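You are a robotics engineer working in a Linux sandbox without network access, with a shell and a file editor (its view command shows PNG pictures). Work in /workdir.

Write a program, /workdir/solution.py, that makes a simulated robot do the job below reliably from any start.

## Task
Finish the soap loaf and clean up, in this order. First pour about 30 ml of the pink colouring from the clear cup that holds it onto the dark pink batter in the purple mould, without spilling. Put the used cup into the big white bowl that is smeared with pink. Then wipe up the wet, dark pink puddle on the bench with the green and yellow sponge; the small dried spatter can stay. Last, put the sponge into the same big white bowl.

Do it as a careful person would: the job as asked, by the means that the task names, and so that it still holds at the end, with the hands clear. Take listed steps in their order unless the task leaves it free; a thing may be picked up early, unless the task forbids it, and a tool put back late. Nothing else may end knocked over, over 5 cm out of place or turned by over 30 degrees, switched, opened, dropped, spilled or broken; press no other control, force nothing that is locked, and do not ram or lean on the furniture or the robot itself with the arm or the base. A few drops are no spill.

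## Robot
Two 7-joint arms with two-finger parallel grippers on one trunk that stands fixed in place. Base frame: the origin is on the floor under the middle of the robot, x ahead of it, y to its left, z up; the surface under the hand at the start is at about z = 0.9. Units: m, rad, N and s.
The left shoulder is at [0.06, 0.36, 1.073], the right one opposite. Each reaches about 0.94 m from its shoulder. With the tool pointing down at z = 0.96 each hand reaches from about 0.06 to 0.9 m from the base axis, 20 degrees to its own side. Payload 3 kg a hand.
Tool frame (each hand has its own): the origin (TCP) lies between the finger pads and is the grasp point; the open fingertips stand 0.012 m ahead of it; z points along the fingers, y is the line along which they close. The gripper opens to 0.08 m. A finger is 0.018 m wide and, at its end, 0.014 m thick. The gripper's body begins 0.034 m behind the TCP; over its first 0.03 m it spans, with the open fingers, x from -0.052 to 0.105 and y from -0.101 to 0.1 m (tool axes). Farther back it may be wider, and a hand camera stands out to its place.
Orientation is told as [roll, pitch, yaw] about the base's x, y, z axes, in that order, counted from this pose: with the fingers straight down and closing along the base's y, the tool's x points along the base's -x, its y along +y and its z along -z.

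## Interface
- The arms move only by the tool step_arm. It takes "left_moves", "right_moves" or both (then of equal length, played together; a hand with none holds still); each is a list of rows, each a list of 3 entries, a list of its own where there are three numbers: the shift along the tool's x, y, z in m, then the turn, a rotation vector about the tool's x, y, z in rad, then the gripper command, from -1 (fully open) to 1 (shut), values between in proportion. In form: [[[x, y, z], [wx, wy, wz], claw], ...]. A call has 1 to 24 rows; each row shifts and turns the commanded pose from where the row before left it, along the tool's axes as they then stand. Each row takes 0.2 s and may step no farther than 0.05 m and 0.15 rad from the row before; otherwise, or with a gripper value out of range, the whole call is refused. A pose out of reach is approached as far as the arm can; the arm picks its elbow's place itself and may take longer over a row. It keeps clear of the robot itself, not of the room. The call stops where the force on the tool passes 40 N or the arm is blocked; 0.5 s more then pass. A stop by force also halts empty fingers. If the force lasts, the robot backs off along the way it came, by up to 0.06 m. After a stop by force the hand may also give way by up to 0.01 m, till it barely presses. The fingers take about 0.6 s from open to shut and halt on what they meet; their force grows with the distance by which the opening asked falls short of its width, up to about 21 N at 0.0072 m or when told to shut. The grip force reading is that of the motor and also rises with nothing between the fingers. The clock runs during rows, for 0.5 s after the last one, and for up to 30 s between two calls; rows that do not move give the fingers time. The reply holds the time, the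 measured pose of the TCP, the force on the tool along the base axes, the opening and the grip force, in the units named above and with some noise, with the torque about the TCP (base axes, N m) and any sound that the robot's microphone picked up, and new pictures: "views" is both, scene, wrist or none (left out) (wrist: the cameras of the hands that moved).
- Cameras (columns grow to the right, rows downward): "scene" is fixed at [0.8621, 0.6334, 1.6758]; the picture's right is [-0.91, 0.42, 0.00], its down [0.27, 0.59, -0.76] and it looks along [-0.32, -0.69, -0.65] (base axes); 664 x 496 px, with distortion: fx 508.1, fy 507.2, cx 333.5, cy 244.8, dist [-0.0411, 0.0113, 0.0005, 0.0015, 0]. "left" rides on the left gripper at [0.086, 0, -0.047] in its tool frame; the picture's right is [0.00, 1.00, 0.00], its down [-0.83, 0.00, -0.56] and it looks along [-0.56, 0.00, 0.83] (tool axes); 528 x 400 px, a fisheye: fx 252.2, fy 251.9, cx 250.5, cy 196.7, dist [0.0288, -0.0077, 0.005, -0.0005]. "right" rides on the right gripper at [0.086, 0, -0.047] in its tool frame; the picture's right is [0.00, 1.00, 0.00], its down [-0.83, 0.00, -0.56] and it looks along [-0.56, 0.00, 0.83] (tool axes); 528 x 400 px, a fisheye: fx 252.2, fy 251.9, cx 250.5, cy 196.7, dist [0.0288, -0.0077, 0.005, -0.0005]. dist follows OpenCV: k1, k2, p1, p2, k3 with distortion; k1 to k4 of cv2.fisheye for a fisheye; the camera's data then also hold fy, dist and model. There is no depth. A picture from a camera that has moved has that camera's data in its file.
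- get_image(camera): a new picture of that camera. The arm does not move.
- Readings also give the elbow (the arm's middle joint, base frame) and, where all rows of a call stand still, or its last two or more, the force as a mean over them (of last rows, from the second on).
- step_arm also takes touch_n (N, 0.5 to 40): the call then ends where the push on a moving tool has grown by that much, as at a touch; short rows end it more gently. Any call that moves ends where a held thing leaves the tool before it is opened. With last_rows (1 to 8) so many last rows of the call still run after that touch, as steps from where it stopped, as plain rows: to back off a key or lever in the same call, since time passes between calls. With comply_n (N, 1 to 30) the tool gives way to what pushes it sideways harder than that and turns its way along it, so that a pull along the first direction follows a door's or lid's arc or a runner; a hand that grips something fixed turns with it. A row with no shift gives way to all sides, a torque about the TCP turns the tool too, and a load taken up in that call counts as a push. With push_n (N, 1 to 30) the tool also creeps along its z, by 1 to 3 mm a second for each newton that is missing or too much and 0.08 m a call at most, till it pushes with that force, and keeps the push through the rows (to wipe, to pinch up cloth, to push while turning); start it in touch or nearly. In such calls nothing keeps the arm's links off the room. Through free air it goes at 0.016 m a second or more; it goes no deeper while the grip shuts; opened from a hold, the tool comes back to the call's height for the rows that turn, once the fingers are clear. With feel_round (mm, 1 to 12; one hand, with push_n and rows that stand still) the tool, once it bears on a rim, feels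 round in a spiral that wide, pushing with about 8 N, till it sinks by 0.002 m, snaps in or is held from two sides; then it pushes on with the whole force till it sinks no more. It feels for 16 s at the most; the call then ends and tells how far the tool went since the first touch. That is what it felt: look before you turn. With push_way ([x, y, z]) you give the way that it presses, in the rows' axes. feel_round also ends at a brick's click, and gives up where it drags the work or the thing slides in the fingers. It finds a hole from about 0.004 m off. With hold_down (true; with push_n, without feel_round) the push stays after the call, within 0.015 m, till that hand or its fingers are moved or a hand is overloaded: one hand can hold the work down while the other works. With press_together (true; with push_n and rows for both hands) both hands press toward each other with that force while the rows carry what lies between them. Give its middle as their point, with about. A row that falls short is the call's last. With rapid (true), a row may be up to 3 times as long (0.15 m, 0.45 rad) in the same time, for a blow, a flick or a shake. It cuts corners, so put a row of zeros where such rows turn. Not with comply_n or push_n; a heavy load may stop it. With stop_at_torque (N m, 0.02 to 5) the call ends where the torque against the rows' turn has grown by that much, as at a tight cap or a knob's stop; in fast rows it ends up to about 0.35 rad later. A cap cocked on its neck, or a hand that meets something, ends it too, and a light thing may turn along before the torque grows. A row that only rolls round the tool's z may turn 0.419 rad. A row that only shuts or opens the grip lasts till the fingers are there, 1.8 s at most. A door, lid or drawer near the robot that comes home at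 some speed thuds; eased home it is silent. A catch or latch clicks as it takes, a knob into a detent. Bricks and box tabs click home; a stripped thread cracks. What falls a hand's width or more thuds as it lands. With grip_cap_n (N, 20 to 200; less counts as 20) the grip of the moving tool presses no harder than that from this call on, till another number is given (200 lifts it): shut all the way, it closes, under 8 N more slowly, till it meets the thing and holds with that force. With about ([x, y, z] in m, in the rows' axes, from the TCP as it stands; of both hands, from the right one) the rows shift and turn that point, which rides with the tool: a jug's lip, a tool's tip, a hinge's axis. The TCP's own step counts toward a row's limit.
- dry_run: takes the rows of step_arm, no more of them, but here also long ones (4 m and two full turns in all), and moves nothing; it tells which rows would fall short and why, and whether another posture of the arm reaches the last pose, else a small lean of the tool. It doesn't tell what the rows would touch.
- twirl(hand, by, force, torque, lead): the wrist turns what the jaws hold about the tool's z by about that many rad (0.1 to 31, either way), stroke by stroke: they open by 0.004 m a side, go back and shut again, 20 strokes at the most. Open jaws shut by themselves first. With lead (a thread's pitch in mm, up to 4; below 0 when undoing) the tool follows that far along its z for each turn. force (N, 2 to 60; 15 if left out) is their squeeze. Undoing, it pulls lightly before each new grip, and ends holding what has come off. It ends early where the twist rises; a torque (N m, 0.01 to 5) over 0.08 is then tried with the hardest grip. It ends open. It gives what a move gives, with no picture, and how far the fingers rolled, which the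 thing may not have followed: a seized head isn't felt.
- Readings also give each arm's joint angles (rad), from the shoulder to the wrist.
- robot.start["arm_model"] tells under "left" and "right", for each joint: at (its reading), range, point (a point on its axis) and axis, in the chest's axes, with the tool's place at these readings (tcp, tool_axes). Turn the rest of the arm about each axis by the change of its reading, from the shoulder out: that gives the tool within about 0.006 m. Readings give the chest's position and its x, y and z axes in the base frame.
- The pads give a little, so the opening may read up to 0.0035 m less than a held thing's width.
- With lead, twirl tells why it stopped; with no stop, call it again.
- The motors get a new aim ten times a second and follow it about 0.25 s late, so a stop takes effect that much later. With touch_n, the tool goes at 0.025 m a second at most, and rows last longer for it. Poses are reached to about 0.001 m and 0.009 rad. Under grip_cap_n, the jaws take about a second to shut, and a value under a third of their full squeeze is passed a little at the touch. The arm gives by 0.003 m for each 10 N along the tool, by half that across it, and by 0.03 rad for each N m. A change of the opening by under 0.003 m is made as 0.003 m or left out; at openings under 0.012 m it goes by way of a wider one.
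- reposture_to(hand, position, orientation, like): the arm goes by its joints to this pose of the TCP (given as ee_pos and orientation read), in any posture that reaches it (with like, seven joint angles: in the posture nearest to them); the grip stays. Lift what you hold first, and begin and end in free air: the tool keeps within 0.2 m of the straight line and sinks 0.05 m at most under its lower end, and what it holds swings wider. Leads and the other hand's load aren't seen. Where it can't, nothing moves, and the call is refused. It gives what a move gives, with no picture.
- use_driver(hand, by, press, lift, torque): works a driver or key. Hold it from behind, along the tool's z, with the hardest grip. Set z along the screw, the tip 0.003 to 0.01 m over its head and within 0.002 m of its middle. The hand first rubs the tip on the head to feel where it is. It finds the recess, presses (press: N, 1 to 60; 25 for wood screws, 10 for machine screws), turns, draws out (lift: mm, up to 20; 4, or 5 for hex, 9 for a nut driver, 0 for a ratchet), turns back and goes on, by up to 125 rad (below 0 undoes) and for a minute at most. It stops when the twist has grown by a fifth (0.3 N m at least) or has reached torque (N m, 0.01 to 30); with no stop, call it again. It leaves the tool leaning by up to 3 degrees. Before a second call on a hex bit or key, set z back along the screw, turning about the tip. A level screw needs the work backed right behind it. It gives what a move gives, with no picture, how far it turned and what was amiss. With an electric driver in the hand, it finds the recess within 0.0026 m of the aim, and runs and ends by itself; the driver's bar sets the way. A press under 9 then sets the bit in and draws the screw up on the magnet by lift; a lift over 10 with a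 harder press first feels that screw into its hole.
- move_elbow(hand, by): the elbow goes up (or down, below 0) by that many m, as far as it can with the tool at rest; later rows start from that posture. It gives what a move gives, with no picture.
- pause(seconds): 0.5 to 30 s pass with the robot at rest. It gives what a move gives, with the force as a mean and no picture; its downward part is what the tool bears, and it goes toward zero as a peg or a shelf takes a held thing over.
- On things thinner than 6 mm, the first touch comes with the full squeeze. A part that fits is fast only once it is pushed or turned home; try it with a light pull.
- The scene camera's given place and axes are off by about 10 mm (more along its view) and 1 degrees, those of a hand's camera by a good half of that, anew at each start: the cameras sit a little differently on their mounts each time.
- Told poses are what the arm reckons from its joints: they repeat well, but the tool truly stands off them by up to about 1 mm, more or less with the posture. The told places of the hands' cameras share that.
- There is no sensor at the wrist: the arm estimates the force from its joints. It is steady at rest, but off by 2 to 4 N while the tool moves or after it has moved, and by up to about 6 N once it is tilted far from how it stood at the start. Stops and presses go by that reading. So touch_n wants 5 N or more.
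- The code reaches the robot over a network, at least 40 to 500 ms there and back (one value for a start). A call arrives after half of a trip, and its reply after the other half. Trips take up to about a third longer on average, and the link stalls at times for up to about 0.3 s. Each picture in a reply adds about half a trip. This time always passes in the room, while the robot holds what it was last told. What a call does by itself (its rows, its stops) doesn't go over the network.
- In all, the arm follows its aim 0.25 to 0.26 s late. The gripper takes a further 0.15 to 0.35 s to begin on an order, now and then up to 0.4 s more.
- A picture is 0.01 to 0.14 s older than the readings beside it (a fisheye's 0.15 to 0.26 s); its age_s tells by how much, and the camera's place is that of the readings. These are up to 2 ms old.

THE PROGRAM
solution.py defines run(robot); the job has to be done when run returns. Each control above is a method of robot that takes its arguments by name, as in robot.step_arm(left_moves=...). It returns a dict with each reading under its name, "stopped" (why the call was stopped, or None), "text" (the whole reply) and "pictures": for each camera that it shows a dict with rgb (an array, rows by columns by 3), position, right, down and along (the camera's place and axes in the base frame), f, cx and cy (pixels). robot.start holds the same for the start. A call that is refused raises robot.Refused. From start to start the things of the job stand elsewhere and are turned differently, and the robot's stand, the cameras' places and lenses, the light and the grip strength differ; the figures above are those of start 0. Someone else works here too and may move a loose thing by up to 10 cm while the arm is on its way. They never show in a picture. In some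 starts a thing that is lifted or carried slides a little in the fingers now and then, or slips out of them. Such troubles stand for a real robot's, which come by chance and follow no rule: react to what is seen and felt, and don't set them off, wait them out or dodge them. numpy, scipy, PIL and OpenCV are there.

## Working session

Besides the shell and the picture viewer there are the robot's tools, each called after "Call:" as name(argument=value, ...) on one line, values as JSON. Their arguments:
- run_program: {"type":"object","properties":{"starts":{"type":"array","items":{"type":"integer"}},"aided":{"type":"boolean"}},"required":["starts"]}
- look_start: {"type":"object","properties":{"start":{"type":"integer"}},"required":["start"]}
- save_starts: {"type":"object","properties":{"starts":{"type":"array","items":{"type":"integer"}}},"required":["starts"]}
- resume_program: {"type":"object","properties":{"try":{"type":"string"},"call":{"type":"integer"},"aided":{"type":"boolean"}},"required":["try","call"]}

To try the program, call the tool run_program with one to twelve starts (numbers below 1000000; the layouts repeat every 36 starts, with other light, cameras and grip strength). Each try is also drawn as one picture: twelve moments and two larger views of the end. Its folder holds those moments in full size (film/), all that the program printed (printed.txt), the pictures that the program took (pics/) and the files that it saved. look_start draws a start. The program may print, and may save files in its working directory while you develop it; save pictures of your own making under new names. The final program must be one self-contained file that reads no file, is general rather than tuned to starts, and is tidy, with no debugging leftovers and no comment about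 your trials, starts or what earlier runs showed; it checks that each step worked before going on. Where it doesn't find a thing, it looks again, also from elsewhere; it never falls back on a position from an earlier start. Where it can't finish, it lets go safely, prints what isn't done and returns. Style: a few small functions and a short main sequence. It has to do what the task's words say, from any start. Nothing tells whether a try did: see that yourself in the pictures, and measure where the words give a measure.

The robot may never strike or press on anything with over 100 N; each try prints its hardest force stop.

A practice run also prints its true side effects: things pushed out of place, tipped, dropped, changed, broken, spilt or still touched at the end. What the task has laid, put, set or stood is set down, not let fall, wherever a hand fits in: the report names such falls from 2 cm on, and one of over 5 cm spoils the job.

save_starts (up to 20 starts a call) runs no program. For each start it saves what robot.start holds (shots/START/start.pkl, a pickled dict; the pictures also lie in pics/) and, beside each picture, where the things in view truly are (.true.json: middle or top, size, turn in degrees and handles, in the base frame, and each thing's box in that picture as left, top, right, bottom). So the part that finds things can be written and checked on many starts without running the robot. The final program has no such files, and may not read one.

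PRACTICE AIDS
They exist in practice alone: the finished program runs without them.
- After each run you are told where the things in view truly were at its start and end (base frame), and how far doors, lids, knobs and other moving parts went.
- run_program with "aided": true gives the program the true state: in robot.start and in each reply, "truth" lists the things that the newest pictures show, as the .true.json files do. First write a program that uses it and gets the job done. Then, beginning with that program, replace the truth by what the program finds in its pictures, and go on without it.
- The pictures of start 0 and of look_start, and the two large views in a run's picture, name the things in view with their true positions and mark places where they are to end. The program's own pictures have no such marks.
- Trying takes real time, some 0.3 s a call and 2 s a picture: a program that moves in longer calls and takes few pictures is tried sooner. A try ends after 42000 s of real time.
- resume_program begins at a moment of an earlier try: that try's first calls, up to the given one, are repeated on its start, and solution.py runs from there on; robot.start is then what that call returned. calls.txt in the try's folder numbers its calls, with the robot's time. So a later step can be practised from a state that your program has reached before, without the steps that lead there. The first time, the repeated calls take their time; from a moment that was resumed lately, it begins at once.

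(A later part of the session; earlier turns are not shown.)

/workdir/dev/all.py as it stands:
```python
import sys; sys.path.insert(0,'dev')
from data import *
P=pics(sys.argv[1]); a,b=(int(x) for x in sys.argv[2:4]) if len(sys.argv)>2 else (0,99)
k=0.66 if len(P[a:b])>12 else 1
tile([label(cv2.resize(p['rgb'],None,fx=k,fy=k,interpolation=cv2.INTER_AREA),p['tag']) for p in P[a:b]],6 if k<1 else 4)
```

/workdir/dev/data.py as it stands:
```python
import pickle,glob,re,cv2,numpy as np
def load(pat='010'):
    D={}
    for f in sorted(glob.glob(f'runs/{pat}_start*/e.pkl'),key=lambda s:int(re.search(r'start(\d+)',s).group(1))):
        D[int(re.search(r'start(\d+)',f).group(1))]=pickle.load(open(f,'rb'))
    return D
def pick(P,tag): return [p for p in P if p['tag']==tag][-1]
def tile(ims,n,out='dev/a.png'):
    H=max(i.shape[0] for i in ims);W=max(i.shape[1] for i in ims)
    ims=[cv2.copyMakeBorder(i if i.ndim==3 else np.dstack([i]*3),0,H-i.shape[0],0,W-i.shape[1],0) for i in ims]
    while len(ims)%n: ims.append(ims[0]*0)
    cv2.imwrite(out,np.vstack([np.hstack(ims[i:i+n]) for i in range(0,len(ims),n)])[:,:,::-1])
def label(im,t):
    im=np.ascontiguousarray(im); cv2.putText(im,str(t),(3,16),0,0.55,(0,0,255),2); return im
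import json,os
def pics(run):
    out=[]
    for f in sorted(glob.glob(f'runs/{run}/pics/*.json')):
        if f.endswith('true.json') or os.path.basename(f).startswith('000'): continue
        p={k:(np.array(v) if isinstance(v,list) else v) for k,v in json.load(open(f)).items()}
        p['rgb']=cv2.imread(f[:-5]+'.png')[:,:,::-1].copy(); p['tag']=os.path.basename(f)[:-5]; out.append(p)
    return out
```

```bash
cd /workdir; sed -n '68,94p' runs/013_start938099/calls.txt | tr '\n' ';'; echo; python - <<'EOF'
import pickle,numpy as np
st=pickle.load(open('shots/0/start.pkl','rb'))
m=st['arm_model']['left']
print(m.keys() if isinstance(m,dict) else type(m))
for k,v in m.items(): print(k,v)
EOF
```

```text
68 130.5 s step_arm;69 131.7 s pause;70 131.8 s get_image;71 134.4 s step_arm;72 135.7 s step_arm;73 136.9 s pause;74 137.0 s get_image;75 138.0 s step_arm;76 139.8 s step_arm;77 142.5 s step_arm;78 144.3 s step_arm;79 146.6 s step_arm;80 149.6 s step_arm;81 150.8 s pause;82 150.9 s get_image;83 152.5 s step_arm;84 154.3 s step_arm;85 156.0 s step_arm;86 157.2 s step_arm;87 159.4 s step_arm;88 161.7 s step_arm;89 163.3 s step_arm;90 165.2 s step_arm;91 166.1 s step_arm;92 167.9 s step_arm;93 168.9 s step_arm;94 169.8 s step_arm;
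dict_keys(['at', 'range', 'point', 'axis', 'slides', 'tcp', 'tool_axes'])
at [0.34208, -0.23335, 0.14102, 1.67674, 0.03264, 1.69559, 0.48363]
range [[-2.86234, 2.86234], [-1.72788, 1.72788], [-2.86234, 2.86234], [0.10472, 3.03687], [-2.86234, 2.86234], [-0.57596, 3.12414], [-3.64774, 2.07694]]
point [[0.06, 0.36, 0.0], [0.06, 0.36, 0.0], [-0.0089, 0.3845, 0.3074], [0.0621, 0.3469, 0.3263], [0.3891, 0.1723, 0.4561], [0.3891, 0.1723, 0.4561], [0.4671, 0.1314, 0.3491]]
axis [[0.0, 0.0, -1.0], [0.3355, 0.942, 0.0], [0.2179, -0.0776, -0.9729], [0.4609, 0.8869, 0.0325], [-0.8785, 0.4611, -0.1248], [0.4648, 0.8854, 0.0001], [-0.0003, 0.0001, 1.0]]
slides [False, False, False, False, False, False, False]
tcp [0.4671, 0.1313, 0.2491]
tool_axes [[-1.0, -0.0003, -0.0003], [-0.0003, 1.0, -0.0001], [0.0003, -0.0001, -1.0]]
```

```bash
cd /workdir; sed -n '96,142p' runs/013_start549359/calls.txt | sed 's/step_arm//' | tr '\n' ';'; python dev/all.py 013_start549359 18 30
```

```text
96 201.6 s ;97 203.0 s pause;98 203.4 s get_image;99 204.8 s ;100 206.2 s pause;101 206.6 s get_image;102 209.5 s ;103 210.9 s pause;104 211.3 s get_image;105 213.1 s ;106 215.0 s ;107 219.9 s ;108 221.4 s ;109 222.5 s ;110 224.8 s ;111 227.5 s ;112 229.6 s ;113 231.7 s ;114 234.2 s ;115 236.4 s ;116 237.8 s pause;117 238.2 s get_image;118 241.2 s ;119 242.6 s pause;120 243.0 s get_image;121 244.8 s ;122 246.7 s ;123 251.6 s ;124 253.7 s ;125 256.0 s ;126 257.8 s ;127 263.5 s ;128 266.1 s ;129 267.8 s ;130 269.4 s ;131 271.2 s ;132 276.9 s ;133 281.4 s ;134 283.2 s ;135 285.1 s ;136 286.5 s pause;137 287.0 s get_image;138 291.7 s ;139 293.5 s ;140 296.2 s ;141 298.9 s ;142 300.9 s ;
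```

View /workdir/dev/a.png

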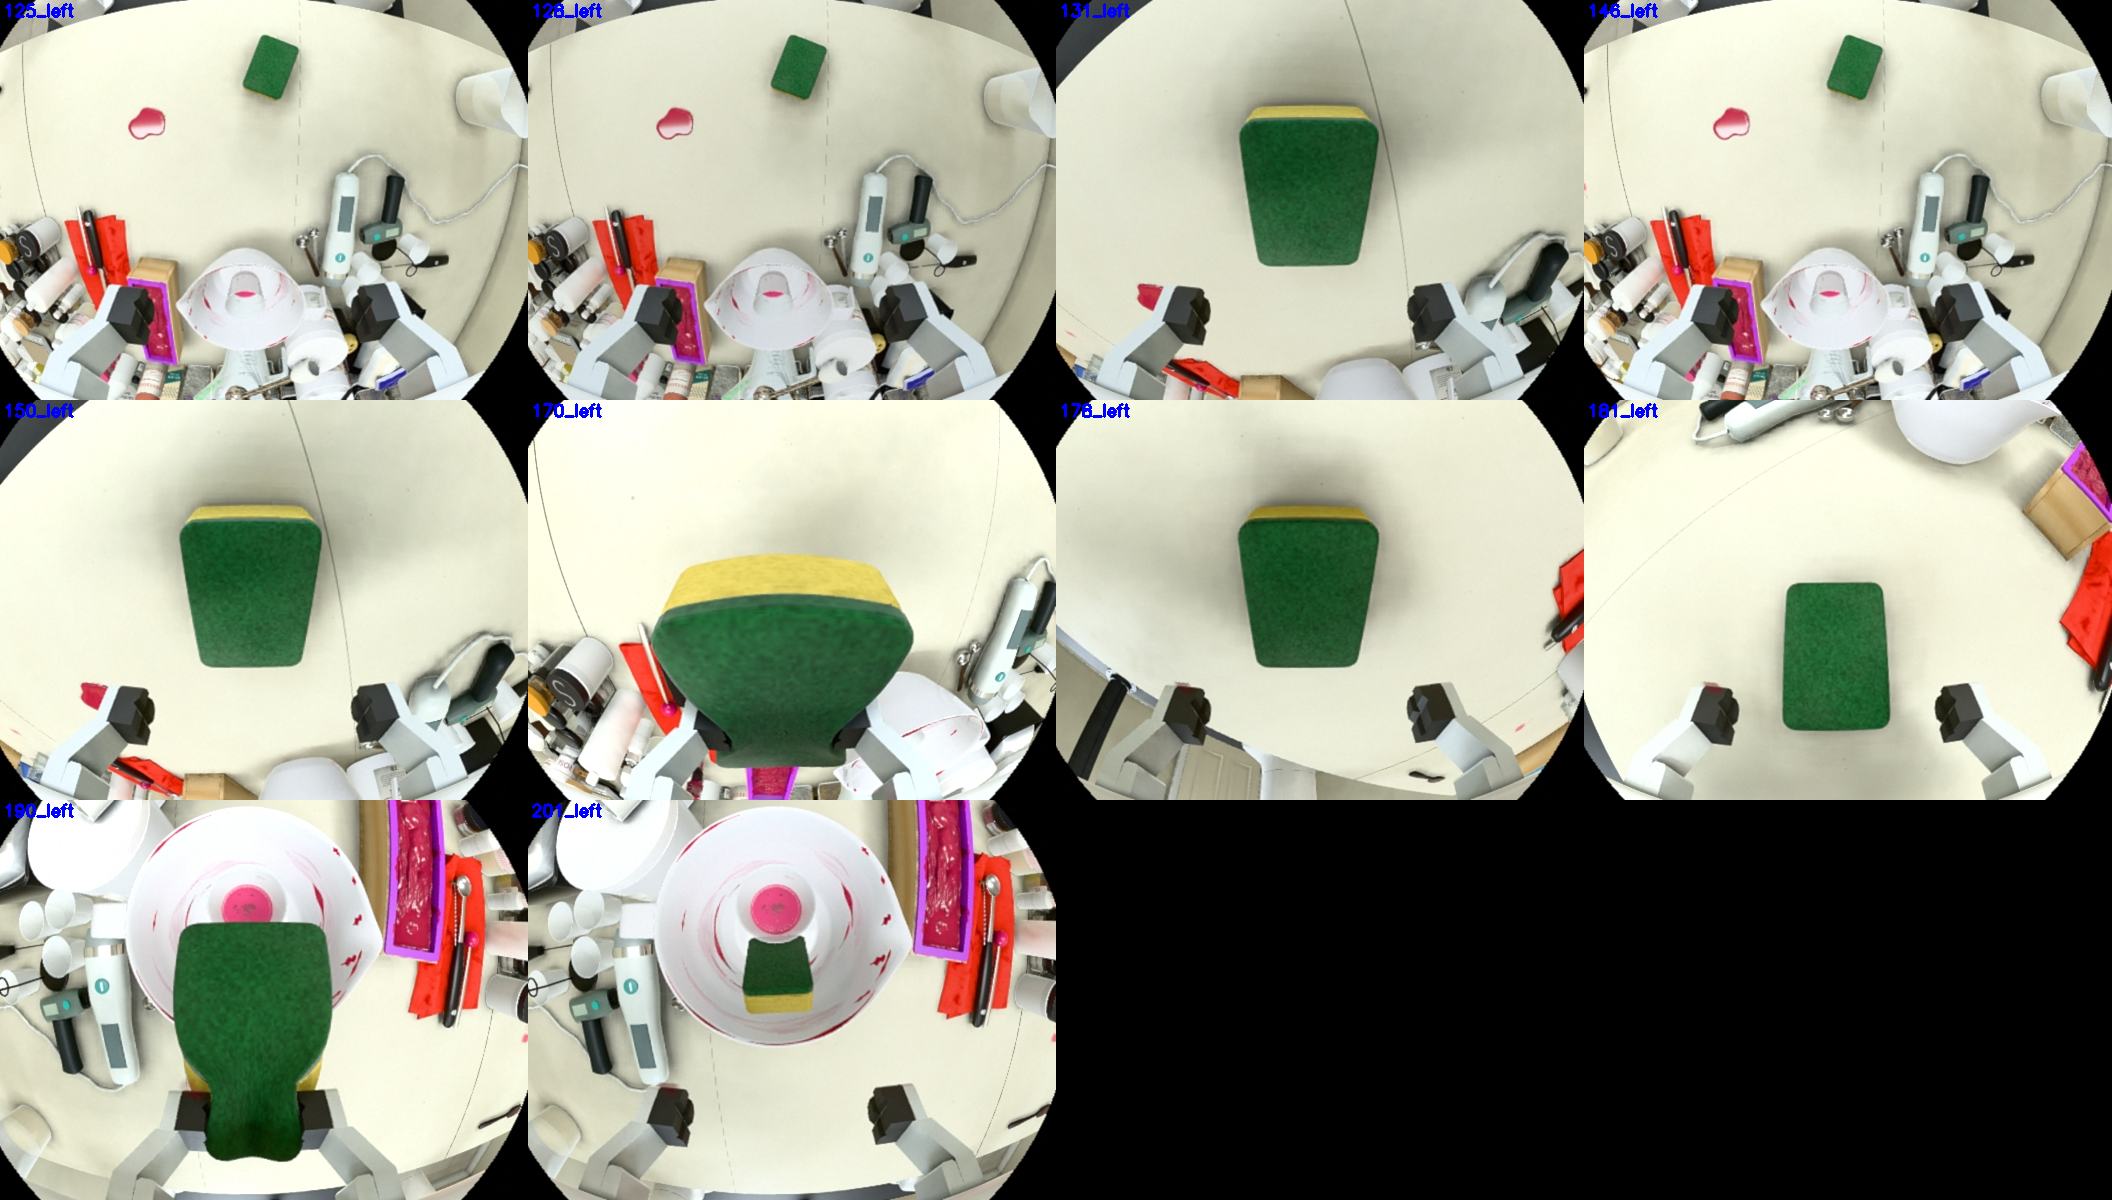

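```bash
cd /workdir && wc -l solution.py && sed -n 1,330p solution.py
```

```text
707 solution.py
"""Pours colouring onto the soap loaf, wipes up the puddle, and puts cup and sponge into the bowl.

The right hand pours; the left hand, which reaches the bowl, does the rest.
Lengths are in m, angles in rad, volumes in ml, places in the base frame.
"""
import cv2
import numpy as np
from scipy import ndimage
from scipy.optimize import brentq, least_squares
from scipy.spatial.transform import Rotation

DOSE = 30.0
BENCH = 0.9
CUP_TOP, CUP_RIM = 0.978, 0.0376
MOULD_TOP, MOULD_SIZE = 0.98, (0.246, 0.077)
BOWL_TOP, BOWL_RIM = 1.025, 0.0955
SPONGE_TOP, SPONGE_SIZE = 0.932, (0.096, 0.066)
CARRY = 1.14  # height of the TCP at which a load clears the things on the bench
OPEN = 0.08
UP = np.array([0.0, 0.0, 1.0])
CIRCLE = np.array([[np.cos(a), np.sin(a), 0.0] for a in np.radians(np.arange(0, 360, 4))])

# Places (x, y) from which to search, in the order in which they are tried.
OVER_RIGHT = [(0.5, -0.17), (0.58, -0.3), (0.52, 0.02), (0.4, -0.3)]
OVER_LEFT = [(0.47, 0.08), (0.52, -0.08), (0.45, 0.25), (0.36, 0.0)]
BEFORE_MOULD = [(0.62, -0.08), (0.68, -0.2), (0.66, 0.02)]
BEFORE_BOWL = [(0.62, 0.15), (0.62, 0.27), (0.62, 0.03)]


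class Trouble(Exception):
    """A step did not work out."""


def turn(vector):
    return Rotation.from_rotvec(vector).as_matrix()


def frame(yaw=0.0, tilt=0.0):
    """Tool axes: fingers down, tilted so that the camera's side rises, then turned by yaw."""
    return turn([0, 0, yaw]) @ turn([0, tilt, 0]) @ np.diag([-1.0, 1.0, -1.0])


SURVEY = frame(0, 0.3)  # the hand's camera looks almost straight down


def heading(yaw):
    return np.array([np.cos(yaw), np.sin(yaw), 0.0])


def at(place, z):
    return np.array([place[0], place[1], z])


def apart(a, b):
    return np.linalg.norm(np.asarray(a)[..., :2] - np.asarray(b)[:2], axis=-1)


def nearest(angle, to, period):
    return (angle - to + period / 2) % period - period / 2 + to


# ---------------------------------------------------------------- camera and arm

def white_balanced(rgb):
    """The picture with its brighter, weakly coloured parts (mostly the bench) made grey."""
    pixels = rgb.reshape(-1, 3).astype(np.float32)
    pixels = pixels[(pixels.max(1) < 250) & (np.ptp(pixels, axis=1) < 0.3 * pixels.max(1))]
    white = np.median(pixels[pixels.sum(1) >= np.median(pixels.sum(1))], 0)
    return rgb * (white.mean() / white)


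class View:
    """A hand camera's picture. mount is the camera's error: a shift and a turn in its own axes."""

    def __init__(self, picture, mount):
        self.picture = picture
        self.rgb = white_balanced(picture["rgb"])
        self.red, self.green, self.blue = cv2.split(self.rgb)
        self.pink = np.minimum(self.red - self.green, 2 * (self.blue - self.green)).clip(0)
        self.focal = np.array([picture["f"], picture["fy"]])
        self.middle = np.array([picture["cx"], picture["cy"]])
        self.angles = np.linspace(0, 2, 800)
        self.radii = self.angles * np.polyval([*picture["dist"][3::-1], 1], self.angles ** 2)
        self.remount(mount)

    def remount(self, mount):
        told = np.array([self.picture[name] for name in ("right", "down", "along")])
        self.eye = self.picture["position"] + mount[:3] @ told
        self.axes = turn(mount[3:]) @ told

    def pixels(self, points):
        ray = (points - self.eye) @ self.axes.T
        side = np.linalg.norm(ray[..., :2], axis=-1, keepdims=True) + 1e-9
        radius = np.interp(np.arctan2(side, ray[..., 2:]), self.angles, self.radii)
        return self.middle + self.focal * ray[..., :2] * radius / side

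    def points(self, pixels, z):
        flat = (pixels - self.middle) / self.focal
        radius = np.linalg.norm(flat, axis=-1, keepdims=True) + 1e-9
        angle = np.interp(radius, self.radii, self.angles)
        ray = np.concatenate([flat / radius * np.sin(angle), np.cos(angle)], -1) @ self.axes
        return self.eye + ray * (z - self.eye[2]) / ray[..., 2:]

    def sample(self, image, points):
        return cv2.remap(image, self.pixels(points).astype(np.float32), None, cv2.INTER_CUBIC)

    def colour(self, low, high, saturation):
        """1 where the hue lies between low and high (degrees), else 0."""
        hue, strength, value = cv2.split(cv2.cvtColor(cv2.GaussianBlur(self.rgb, (3, 3), 0), cv2.COLOR_RGB2HSV))
        return np.float32((low < hue) & (hue < high) & (strength > saturation) & (value > 20))


class Arm:
    def __init__(self, robot, hand):
        self.robot, self.hand, self.side = robot, hand, 1 if hand == "left" else -1
        self.reading = robot.start
        self.position, self.axes = self.measured()
        self.gap = OPEN
        self.taken_at = None  # the pose in which the load was grasped
        self.mount, self.calibrated = np.zeros(6), False

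    def read(self, name):
        return self.reading[f"{self.hand}_{name}"]

    def measured(self):
        told = Rotation.from_euler("xyz", self.read("orientation")).as_matrix()
        return np.array(self.read("ee_pos")), told @ frame()

    def holding(self):
        return self.read("gripper_force") > 2

    def yaw(self, axes):
        """The yaw of these axes, within the range of this arm's wrist."""
        return nearest(np.arctan2(-axes[0, 1], axes[1, 1]), -1.2 * self.side, 2 * np.pi)

    def play(self, poses, **options):
        """One call through the poses. Returns why it did not arrive, or None."""
        rows = []
        for position, axes in poses:
            shift = self.axes.T @ (position - self.position)
            twist = Rotation.from_matrix(self.axes.T @ axes).as_rotvec()
            rows.append([shift.tolist(), twist.tolist(), 1 - 2 * self.gap / OPEN])
            self.position, self.axes = position, axes
        try:
            self.reading = self.robot.step_arm(**{f"{self.hand}_moves": rows}, views="none", **options)
            why = self.reading["stopped"]
        except self.robot.Refused as refusal:
            why = str(refusal)
        if not why and np.linalg.norm(self.measured()[0] - self.position) > 0.012:
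            why = "out of reach"
        if why:
            self.position, self.axes = self.measured()
        return why

    def follow(self, poses, **options):
        for first in range(0, len(poses), 24):
            why = self.play(poses[first:first + 24], **options)
            if self.taken_at and not self.holding():
                raise Trouble(f"the {self.hand} hand lost its load")
            if why and "touch_n" in options and "force" in why:
                return
            if why:
                raise Trouble(f"the {self.hand} arm did not arrive: {why}")

    def go(self, position, axes=None, speed=0.18, spin=0.65, **options):
        """Moves in a straight line, turning the way round that the wrist allows."""
        axes = self.axes if axes is None else axes
        yaw, sweep = self.yaw(self.axes), self.yaw(axes) - self.yaw(self.axes)
        lean = turn([0, 0, -yaw]) @ self.axes
        swing = Rotation.from_matrix(turn([0, 0, -yaw - sweep]) @ axes @ lean.T).as_rotvec()
        way = np.asarray(position) - self.position
        seconds = max(np.linalg.norm(way) / speed, np.hypot(sweep, np.linalg.norm(swing)) / spin)
        self.follow([(self.position + t * way, turn([0, 0, yaw + t * sweep]) @ turn(t * swing) @ lean)
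                     for t in np.linspace(0, 1, int(seconds / 0.2) + 2)[1:]], **options)

    def rise(self, z, **options):
        if self.position[2] < z:
            self.go(at(self.position, z), **options)

    def grip(self, gap):
        self.gap, self.taken_at = gap, None
        for _ in range(2):
            if not self.play([(self.position, self.axes)] * 6, grip_cap_n=20):
                break

    def grasp(self, position, gap):
        """Lowers the open fingers round a thing, takes it and lifts it off the bench."""
        self.go(position, touch_n=6)
        if self.position[2] > position[2] + 0.005:
            raise Trouble(f"the {self.hand} hand met something on its way down")
        self.grip(gap)
        self.taken_at = self.position, self.axes
        self.go(self.position + 0.05 * UP, speed=0.05)

    def set_down(self, position, axes=None, gap=OPEN):
        """Lowers the load to position, or till it bears, and draws the opened hand off it."""
        self.go(position + 0.02 * UP, axes, speed=0.08)
        self.go(position, speed=0.015, touch_n=5)
        self.grip(gap)
        self.go(self.position + 0.07 * UP, speed=0.07)

    def let_go(self):
        """Puts back whatever is still held, and raises the open hand."""
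        if self.taken_at and self.holding():
            position, axes = self.taken_at
            if apart(self.position, position) > 0.02:
                self.go(at(self.position, CARRY), frame(self.yaw(self.axes)), speed=0.06, spin=0.3)
                self.go(at(position, CARRY), axes, speed=0.1)
            self.set_down(position - 0.003 * UP, axes)
        self.grip(OPEN)
        self.rise(CARRY, speed=0.1)

    def park(self):
        self.rise(1.18)
        self.go([0.35, 0.45 * self.side, 1.25], frame(-1.3 * self.side, -0.2))

    def look(self):
        self.reading = self.robot.pause(seconds=0.5)
        return View(self.robot.get_image(camera=self.hand)["pictures"][self.hand], self.mount)

    def search(self, name, find, places, axes):
        """Looks from one place after another till find sees the thing."""
        self.rise(CARRY)
        for place in places:
            self.go(at(place, 1.27), axes)
            found = find(self.look())
            if found is not None:
                return found
        raise Trouble(f"the {name} was not found")


# ---------------------------------------------------------------- finding things

def grid(centre, z, reach, step):
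    """A square of level points round centre."""
    steps = step * np.arange(-round(reach / step), round(reach / step) + 1)
    x, y = np.meshgrid(centre[0] + steps, centre[1] + steps, indexing="ij")
    return np.dstack([x, y, np.full_like(x, z)])


def correlate(image, kernel):
    return cv2.filter2D(np.float32(image), -1, np.float32(kernel), borderType=cv2.BORDER_CONSTANT)


def peak(scores):
    return np.unravel_index(scores.argmax(), scores.shape)


def ring_scores(view, image, points, radii, order=1):
    """For each radius and point: the share of a circle there that lies on an edge of the image.

    With order 1 the image has to fall outward; with order 2 it may also rise.
    """
    step = points[1, 0, 0] - points[0, 0, 0]
    dx, dy = np.gradient(cv2.GaussianBlur(view.sample(image, points), (0, 0), 1))
    falls = (-(dx + 1j * dy) / np.sqrt(dx ** 2 + dy ** 2 + 1)) ** order
    offsets = grid((0, 0), 0, max(radii) + 2 * step, step) @ [1, 1j, 0]
    scores = []
    for radius in radii:
        ring = (1 - abs(abs(offsets) - radius) / step).clip(0)
        outward = ring / ring.sum() * np.exp(1j * order * np.angle(offsets))
        scores.append(correlate(falls.real, outward.real) + correlate(falls.imag, outward.imag))
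    return np.array(scores)


def find_cup(view, near, reach=0.16, step=0.001):
    """The pink disc of the liquid and the rim above it, each as (centre, radius), or None."""
    layers = []
    for image, z, low, high in (view.pink, 0.927, 0.021, 0.042), (view.blue, CUP_TOP, 0.031, 0.048):
        points, radii = grid(near, z, reach, step), np.arange(low, high, step)
        layers.append((points, radii, ring_scores(view, image, points, radii)))
    both = sum(ndimage.maximum_filter(scores.max(0), round(0.008 / step) + 1) for _, _, scores in layers)
    rings, quality = [], []
    for points, radii, scores in layers:
        size, i, j = peak(scores * (apart(points, points[peak(both)]) < 0.012))
        rings.append((points[i, j], radii[size]))
        quality.append(scores[size, i, j])
    return rings if quality[0] > 0.3 and sum(quality) > 1.05 else None


def trace(view, image, centre, radius):
    """The pixels near a circle at which the image falls most steeply outward."""
    radii = radius + np.linspace(-0.002, 0.002, 41)
    strip = view.sample(image, centre + CIRCLE[:, None] * radii[:, None])
    slope = ndimage.gaussian_filter(strip, (0.7, 4), order=(0, 1), mode=("wrap", "nearest"))
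    return view.pixels(centre + CIRCLE * radii[slope.argmin(1), None])


def fit_cup(sights, mount, calibrated):
    """Fits the centre of the liquid's surface and the camera's mount to (view, rings) pairs.

    Each view may place the cup a little differently; None if they are too far apart for that.
    """
    edges = [(view, trace(view, -view.green, *disc), trace(view, view.blue, *rim)) for view, (disc, rim) in sights]
    play = np.repeat([0.008, 0.01], 3) * (0.001 if calibrated else 1)

    def costs(x, usual):
        level, error, places = x[0], x[1:7], x[7:].reshape(-1, 2)
        misses = []
        for (view, disc, rim), place in zip(edges, places):
            view.remount(mount + error * play)
            misses += [apart(view.points(disc, level), place) - cup_radius(level),
                       apart(view.points(rim, CUP_TOP), place) - CUP_RIM]
        miss = np.concatenate(misses) / usual
        spread = (places - places.mean(0)).ravel() / 0.0005
        return np.r_[0.5 * np.sign(miss) * np.sqrt(np.log1p(miss ** 2)), error, spread]

    x = np.r_[0.927, np.zeros(6), np.ravel([disc[0][:2] for _, (disc, _) in sights])]
    for usual in 0.002, 0.0003:
        x = least_squares(costs, x, args=(usual,), x_scale="jac").x
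    places = x[7:].reshape(-1, 2)
    if apart(places, places.mean(0)).max() > 0.002:
        return None
    return at(places[-1], x[0]), mount + x[1:7] * play


def rim_is_at(view, cup):
    points = grid(cup, CUP_TOP, 0.08, 0.001)
    scores = ring_scores(view, view.blue, points, CUP_RIM + np.array([-0.001, 0, 0.001]), 2).max(0)
    return scores.max() > 0.6 and apart(points[peak(scores)], cup) < 0.005


def rim_in_hand(view, position, axes):
    """How far the held cup's rim stands behind the TCP and how it leans about the tool's y, or None."""
    grey = cv2.GaussianBlur(view.green + view.blue, (0, 0), 0.8)
    ridges = np.tanh(cv2.morphologyEx(grey, cv2.MORPH_TOPHAT, np.ones((7, 7))) / 25)
    depth, lean = np.mgrid[-0.008:0.014:0.0005, -0.5:0.5:0.005].reshape(2, -1, 1)
    x, y = CUP_RIM * CIRCLE[:, :2].T
    rim = np.broadcast_arrays(x * np.cos(lean) - depth * np.sin(lean), 0.96 * y,
                              -x * np.sin(lean) - depth * np.cos(lean))
```

```bash
cd /workdir && sed -n 330,900p solution.py
```

```text
                              -x * np.sin(lean) - depth * np.cos(lean))
    scores = view.sample(cv2.GaussianBlur(ridges, (0, 0), 1.5), position + np.stack(rim, -1) @ axes.T).mean(1)
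    return (depth.flat[scores.argmax()], lean.flat[scores.argmax()]) if scores.max() > 0.35 else None


def find_mould(view, near=(0.85, -0.05), share=0.5):
    """The centre and yaw of the mould's purple rim, if that share of it is seen."""
    points, offsets = grid(near, MOULD_TOP, 0.3, 0.002), grid((0, 0), 0, 0.14, 0.002)
    purple = view.sample(view.colour(262, 304, 0.4), points)
    best, found = share, None
    for yaw in np.radians(np.arange(-40, 41, 2)):
        outside = (abs(offsets @ turn([0, 0, yaw]))[..., :2] - np.divide(MOULD_SIZE, 2)).max(-1)
        rim, margin = abs(outside + 0.004) < 0.004, abs(outside - 0.004) < 0.004
        scores = correlate(purple, (rim * 1.0 - margin) / rim.sum())
        if scores.max() > best:
            best, found = scores.max(), (points[peak(scores)], yaw)
    return found


def find_bowl(view, near=(0.75, 0.15), reach=0.2):
    """The centre of the big round rim that has pink smears inside it, or None."""
    points = grid(near, BOWL_TOP, reach + BOWL_RIM, 0.002)
    scores = ring_scores(view, view.blue, points, BOWL_RIM + np.arange(-0.006, 0.009, 0.002), 2).max(0)
    best = peak(scores * (apart(points, near) < reach))
    smears = (view.sample(view.pink, points) > 20)[apart(points, points[best]) < BOWL_RIM].mean()
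    return points[best] if scores[best] > 0.48 and 0.002 < smears < 0.3 else None


def sponge_colours(view):
    green = view.colour(90, 165, 0.35)
    either = np.maximum(green, view.colour(42, 90, 0.45))
    return green, cv2.morphologyEx(either, cv2.MORPH_CLOSE, np.ones((3, 3)))


def blobs(mask):
    """The patches of a mask, with their holes filled."""
    labels, count = ndimage.label(ndimage.binary_fill_holes(mask))
    sizes = np.bincount(labels.ravel())
    return [labels == k for k in range(1, count + 1) if sizes[k] >= 15]


def find_sponge(view):
    """The centre and yaw of the sponge on the bench: where both its top and its foot are in its outline."""
    green, either = sponge_colours(view)
    top, foot = (grid((0.4, 0.05), z, 0.4, 0.002) for z in (SPONGE_TOP - 0.002, BENCH + 0.004))
    greenness = view.sample(green, top)
    for blob in blobs((view.sample(either, top) > 0.5) & (view.sample(either, foot) > 0.5)):
        centre, size, degrees = cv2.minAreaRect(top[blob][:, :2].astype(np.float32) * 1000)
        sides = np.sort(size)[::-1] / 1000 / SPONGE_SIZE
        if abs(sides - 1).max() < 0.3 and greenness[blob].mean() > 0.03:
            return at(centre, 0) / 1000, np.radians(degrees + 90 * (size[0] < size[1]))
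    return None


def bench_tints(view, points):
    """Red, green and blue at these points, each as a share of the bench's own."""
    rgb = view.sample(cv2.GaussianBlur(view.rgb, (0, 0), 0.7), points).clip(1)
    usual = np.median(rgb[apart(points, points.mean((0, 1))) < 0.15], 0)
    return np.moveaxis(rgb / usual, -1, 0)


def pink_patches(view, near, reach, edge):
    """The pink patches on the bench short of x = edge, as arrays of points, the largest first."""
    points = grid(near, BENCH, reach, 0.002)
    red, green, blue = bench_tints(view, points)
    pink = (red - green > 0.06) & (blue > green)
    patches = [points[blob] for blob in blobs(ndimage.binary_closing(pink, iterations=2))]
    return sorted((patch for patch in patches if patch[:, 0].max() < edge), key=len, reverse=True)


def find_puddle(view, edge):
    patches = pink_patches(view, (0.45, 0.0), 0.3, edge)
    return patches[0] if patches and len(patches[0]) > 250 else None


def free_spot(view, edge):
    """A bare place on the bench, short of x = edge, that both hands reach."""
    points = grid((0.42, 0.0), BENCH, 0.3, 0.004)
    shade = np.log(bench_tints(view, points))
    bare = (np.ptp(shade, axis=0) < 0.2) & (shade.mean(0) > -0.45)
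    room = ndimage.distance_transform_edt(bare) * 0.004
    usable = (points[..., 0] > 0.36) & (points[..., 0] < edge) & (abs(points[..., 1]) < 0.17)
    best = peak(np.where(usable, room.clip(0, 0.11) - 0.1 * apart(points, (0.45, 0.0)), -1))
    if room[best] < 0.05:
        raise Trouble("there is no room to set the cup down")
    return points[best]


# ---------------------------------------------------------------- the cup

def cup_radius(z):
    """The inner radius of the standing cup at height z."""
    return 0.0302 + 0.125 * (z - BENCH - 0.03)


def volume_below(level):
    z = np.linspace(BENCH + 0.002, level, 200)
    return 1e6 * np.pi * np.mean(cup_radius(z) ** 2) * np.ptp(z)


def volume_kept(tilt):
    """What stays in the cup at this tilt, with the liquid standing a little over the lip."""
    z = np.linspace(BENCH + 0.002, CUP_TOP, 200)
    shore = cup_radius(CUP_TOP) - ((CUP_TOP - z) * np.cos(tilt) + 0.005) / np.sin(tilt)
    wet = np.arccos(np.clip(shore / cup_radius(z), -1, 1))
    return 1e6 * np.mean(cup_radius(z) ** 2 * (wet - np.sin(2 * wet) / 2)) * np.ptp(z)


def tilt_to_keep(volume):
    return brentq(lambda tilt: volume_kept(tilt) - np.clip(volume, 1, 220), 0.1, 1.6)


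def locate_cup(arm, near, yaw):
    """The centre of the liquid's surface, seen from above; the hand ends turned to yaw.

    The first time, the hand looks from three sides, which also calibrates its camera.
    """
    for _ in range(5):
        if near is None:
            places = OVER_LEFT if arm.hand == "left" else OVER_RIGHT
            rings = arm.search("cup", lambda view: find_cup(view, (0.45, -0.1), 0.36, 0.002), places, SURVEY)
            near = rings[0][0]
        sights = []
        for side in [yaw] if arm.calibrated else [yaw + 3.0, yaw + 1.5, yaw]:
            arm.rise(1.06)
            arm.go(at(near, 1.065) + 0.05 * heading(side), frame(side, 0.2))
            view = arm.look()
            rings = find_cup(view, near)
            if rings is None or apart(rings[0][0], near) > (0.015 if arm.calibrated else 0.03):
                near = rings and rings[0][0]
                break
            sights.append((view, rings))
        else:
            fit = fit_cup(sights, arm.mount, arm.calibrated)
            if fit:
                arm.mount, arm.calibrated = fit[1], True
                return fit[0]
    raise Trouble("the cup could not be measured")


def take_cup(arm, cup, axes, depth):
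    """Grasps the cup from above, depth under its rim, after a last look that it has not been moved."""
    for _ in range(4):
        arm.go(at(cup, 1.05), axes)
        arm.go(at(cup, 1.005), speed=0.1)
        before = cup
        if not rim_is_at(arm.look(), cup):
            cup = locate_cup(arm, cup, arm.yaw(axes))
            arm.go(at(cup, 1.05), axes)
        if apart(cup, before) < 0.003:
            arm.go(at(cup, 1.005), speed=0.1)
            arm.grasp(at(cup, CUP_TOP - depth), 0.064)
            return
    raise Trouble("the cup does not stay in its place")


class HeldCup:
    """The cup in the pouring hand; follows where it slides in the fingers."""

    def __init__(self, arm, depth):
        self.arm, self.depth, self.lean = arm, depth, 0.0

    def check(self):
        view = self.arm.look()
        seen = rim_in_hand(view, *self.arm.measured())
        if seen and (abs(seen[0] - self.depth) > 0.005 or abs(seen[1] - self.lean) > 0.05):
            print("The cup has slid in the fingers.")
            self.depth, self.lean = seen
        return view

    def pose(self, point, tilt, ahead=0.0):
        """The tool pose for the cup at this tilt toward the robot, with the point of its mouth
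        that lies so far ahead of the middle at point."""
        cup = frame(np.pi + 0.2, tilt)
        return point + cup @ [ahead, 0, self.depth], cup @ turn([0, -self.lean, 0])

    def pouring(self, mould, tilt):
        """The tool pose with the lip over the mould, as low as the cup's foot allows."""
        lip = mould[0] - 0.048 * heading(mould[1]) + (0.015 + max(0.078 * np.cos(tilt), 0.04)) * UP
        return self.pose(lip, tilt, ahead=0.036)

    def tip(self, mould, start, end, rate):
        tilts = np.linspace(start, end, int(abs(end - start) / rate / 0.2) + 2)
        self.arm.go(*self.pouring(mould, start), speed=0.05, spin=0.15)
        self.arm.follow([self.pouring(mould, tilt) for tilt in tilts[1:]])


def pour(held, mould, first, last):
    """Takes the cup to the mould, tips it from where it is about to run to the last tilt, and back."""
    arm, safe = held.arm, min(0.6, first - 0.35)
    arm.rise(CARRY - 0.02, speed=0.08)
    aside = held.pose(at(mould[0], CARRY) - [0.29, 0.03, 0], 0)
    arm.go(*aside, speed=0.1, spin=0.55)
    for away in 0, 0.08, -0.08, 0, 0, 0:
        position, axes = held.pouring(mould, safe)
        arm.go(position + [-0.03, away, 0.03], axes, speed=0.08, spin=0.25)
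        seen, before = find_mould(held.check(), mould[0], 0.2), mould
        mould = seen or mould
        if seen and not away and apart(seen[0], before[0]) < 0.02:
            break
    else:
        raise Trouble("the mould is not where it was")
    held.tip(mould, safe, first - 0.17, 0.085)
    held.check()
    held.tip(mould, first - 0.17, last, 0.044)
    arm.robot.pause(seconds=4)
    held.tip(mould, last, safe, 0.22)
    held.check()
    arm.go(arm.position + [-0.03, 0, 0.03], speed=0.05)
    arm.go(*held.pose(at(mould[0], CARRY) - [0.29, 0.03, 0], 0), speed=0.08, spin=0.25)


# ---------------------------------------------------------------- the bowl and the sponge

def locate_bowl(arm, near):
    """The centre of the bowl's rim and a view into it, taken from just short of it."""
    arm.rise(CARRY, speed=0.08)
    for offset in [0.07, 0, 0], [0.1, -0.02, -0.06], [0.07, 0, 0], [0.04, 0.04, -0.04], [0.07, 0, 0]:
        arm.go(at(near, 1.15) - offset, frame(np.pi, 0.35), speed=0.12, spin=0.55)
        view = arm.look()
        seen = find_bowl(view, near, 0.12)
        if seen is not None and apart(seen, near) < 0.03:
            return seen, view
        near = near if seen is None else seen
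    raise Trouble("the bowl is not where it was")


def cup_in(bowl, view):
    rings = find_cup(view, bowl)
    return rings is not None and apart(rings[0][0], bowl) < BOWL_RIM


def sponge_in(bowl, view):
    points = grid(bowl, 0.99, BOWL_RIM, 0.002)
    return view.sample(sponge_colours(view)[1], points)[apart(points, bowl) < BOWL_RIM].mean() > 0.03


def take_sponge(arm, sponge, slanted=False):
    """Grasps the sponge by its long sides: from above at its middle, or slanted at one end."""
    for _ in range(6):
        centre, yaw = sponge or arm.search("sponge", find_sponge, OVER_LEFT, SURVEY)
        yaw = nearest(yaw, -2.3 if slanted else -0.6, np.pi)
        if slanted:
            position, axes, gap = at(centre, 0.925) + 0.036 * heading(yaw), frame(yaw, 0.96), 0.03
        else:
            position, axes, gap = at(centre, 0.926), frame(yaw), 0.036
        arm.go(position + 0.07 * UP, axes)
        sponge = find_sponge(arm.look())
        if sponge and apart(sponge[0], centre) < 0.004 and abs(np.sin(sponge[1] - yaw)) < 0.08:
            arm.go(position + 0.025 * UP, speed=0.1)
            arm.grasp(position, gap)
            return
    raise Trouble("the sponge does not stay in its place")


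def rub(arm, patch):
    """Draws the pressed sponge slowly across a patch and back, a little farther."""
    x, low, high = patch[:, 0].mean(), patch[:, 1].min(), patch[:, 1].max()
    for start, end in (high + 0.05, low - 0.03), (low - 0.09, high + 0.04):
        arm.go([x, start, 0.96], frame(), speed=0.12)
        arm.go([x, start, 0.9225], speed=0.05)
        arm.go([x, end, 0.9225], speed=0.025)
        arm.go([x, end, 0.96], speed=0.05)


# ---------------------------------------------------------------- the job

class Job:
    """The four steps. Each looks for what it needs, so it can be begun again after a trouble."""

    def __init__(self, robot):
        self.left, self.right = Arm(robot, "left"), Arm(robot, "right")
        self.cup = self.bowl = self.fill = self.edge = self.wiped = None
        self.allowance = 0.0  # tilt that the cup has needed beyond the reckoned one

    def pour_colouring(self):
        arm = self.right
        self.left.park()
        mould = arm.search("mould", find_mould, BEFORE_MOULD, frame())
        self.edge = mould[0][0] - 0.26  # the open bench ends here
        self.cup = locate_cup(arm, self.cup, 0.0)
        self.fill = self.fill or volume_below(self.cup[2])
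        for _ in range(3):
            volume = volume_below(self.cup[2])
            if self.fill - volume > DOSE - 4:
                print(f"Poured {self.fill - volume:.1f} ml of {self.fill:.1f} ml.")
                return arm.park()
            last = tilt_to_keep(self.fill - DOSE) + self.allowance
            take_cup(arm, self.cup, frame(), 0.008)
            held = HeldCup(arm, 0.008)
            pour(held, mould, min(tilt_to_keep(volume), last), last)
            spot = free_spot(self.left.look(), self.edge - 0.07)
            arm.go(*held.pose(at(spot, 1.08), 0), speed=0.1)
            arm.set_down(*held.pose(at(spot, CUP_TOP - 0.008), 0))
            self.cup = locate_cup(arm, spot, 3.0)
            self.allowance = np.clip(last - tilt_to_keep(volume_below(self.cup[2])), 0, 0.1)
        raise Trouble("too little colouring came out")

    def bowl_holds(self, thing_in):
        self.bowl, view = locate_bowl(self.left, self.bowl)
        return thing_in(self.bowl, view)

    def put_cup_away(self):
        arm = self.left
        if self.bowl is not None and self.bowl_holds(cup_in):
            return
        self.cup = locate_cup(arm, self.cup, -3.1)
        self.bowl = arm.search("bowl", find_bowl, BEFORE_BOWL, frame(np.pi, 0.45))
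        take_cup(arm, self.cup, frame(np.pi, 0.14), 0.004)
        self.bowl = locate_bowl(arm, self.bowl)[0]
        arm.go(at(self.bowl, 1.12) - [0.03, 0, 0], frame(np.pi + 0.25, 0.14), speed=0.1)
        arm.go(at(self.bowl, 1.06), speed=0.06)
        arm.go(at(self.bowl, 1.025) + [0.021, 0, 0], speed=0.05)
        arm.set_down(at(arm.position, 0.987))
        arm.go(at(self.bowl, 1.12) - [0.05, -0.01, 0], speed=0.1)
        if not self.bowl_holds(cup_in):
            raise Trouble("the cup is not seen in the bowl")

    def wipe_puddle(self):
        arm = self.left
        if self.wiped is None:
            self.wiped = arm.search("puddle", lambda view: find_puddle(view, self.edge), OVER_LEFT, SURVEY)
        patch, middle = self.wiped, self.wiped.mean(0)
        take_sponge(arm, None)
        for _ in range(5):
            rub(arm, patch)
            arm.go(at(middle, 1.1) + [0.07, 0, 0], frame(0, 0.15))
            patches = pink_patches(arm.look(), middle, 0.16, self.edge)
            if not patches:
                return
            patch = patches[0]
        raise Trouble("pink is still on the bench")

    def put_sponge_away(self):
        """Held by one end, the sponge hangs down far enough to be stood beside the cup."""
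        arm, spot = self.left, self.wiped.mean(0) + [0, 0.07, 0]
        if not arm.holding():
            if self.bowl_holds(sponge_in):
                return
            take_sponge(arm, None)
        arm.go(at(spot, 1.0), frame(-2.3))
        arm.set_down(at(spot, 0.925))
        take_sponge(arm, find_sponge(arm.look()), slanted=True)
        arm.go(at(arm.position, CARRY), frame(np.pi, 0.35), speed=0.1)
        self.bowl = locate_bowl(arm, self.bowl)[0]
        arm.go(at(self.bowl, CARRY) - [0.057, 0, 0], frame(np.pi, -0.1), speed=0.08)
        arm.go(at(self.bowl, 1.055) - [0.057, 0, 0], speed=0.05)
        arm.set_down(at(self.bowl, 0.993) - [0.048, 0, 0], gap=0.07)
        if not self.bowl_holds(sponge_in):
            raise Trouble("the sponge is not seen in the bowl")


def persist(step, arm):
    """Tries a step up to four times, letting go safely after each trouble."""
    for _ in range(4):
        try:
            step()
            return True
        except Trouble as trouble:
            print(f"{step.__name__}: {trouble}")
        for _ in range(2):
            try:
                arm.let_go()
                break
            except Trouble as trouble:
                print(f"letting go: {trouble}")
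    return False


def run(robot):
    job = Job(robot)
    steps = [(job.pour_colouring, job.right), (job.put_cup_away, job.left),
             (job.wipe_puddle, job.left), (job.put_sponge_away, job.left)]
    for done, (step, arm) in enumerate(steps):
        if not persist(step, arm):
            print("Not done:", ", ".join(step.__name__ for step, _ in steps[done:]))
            return
    print("Done.")
```

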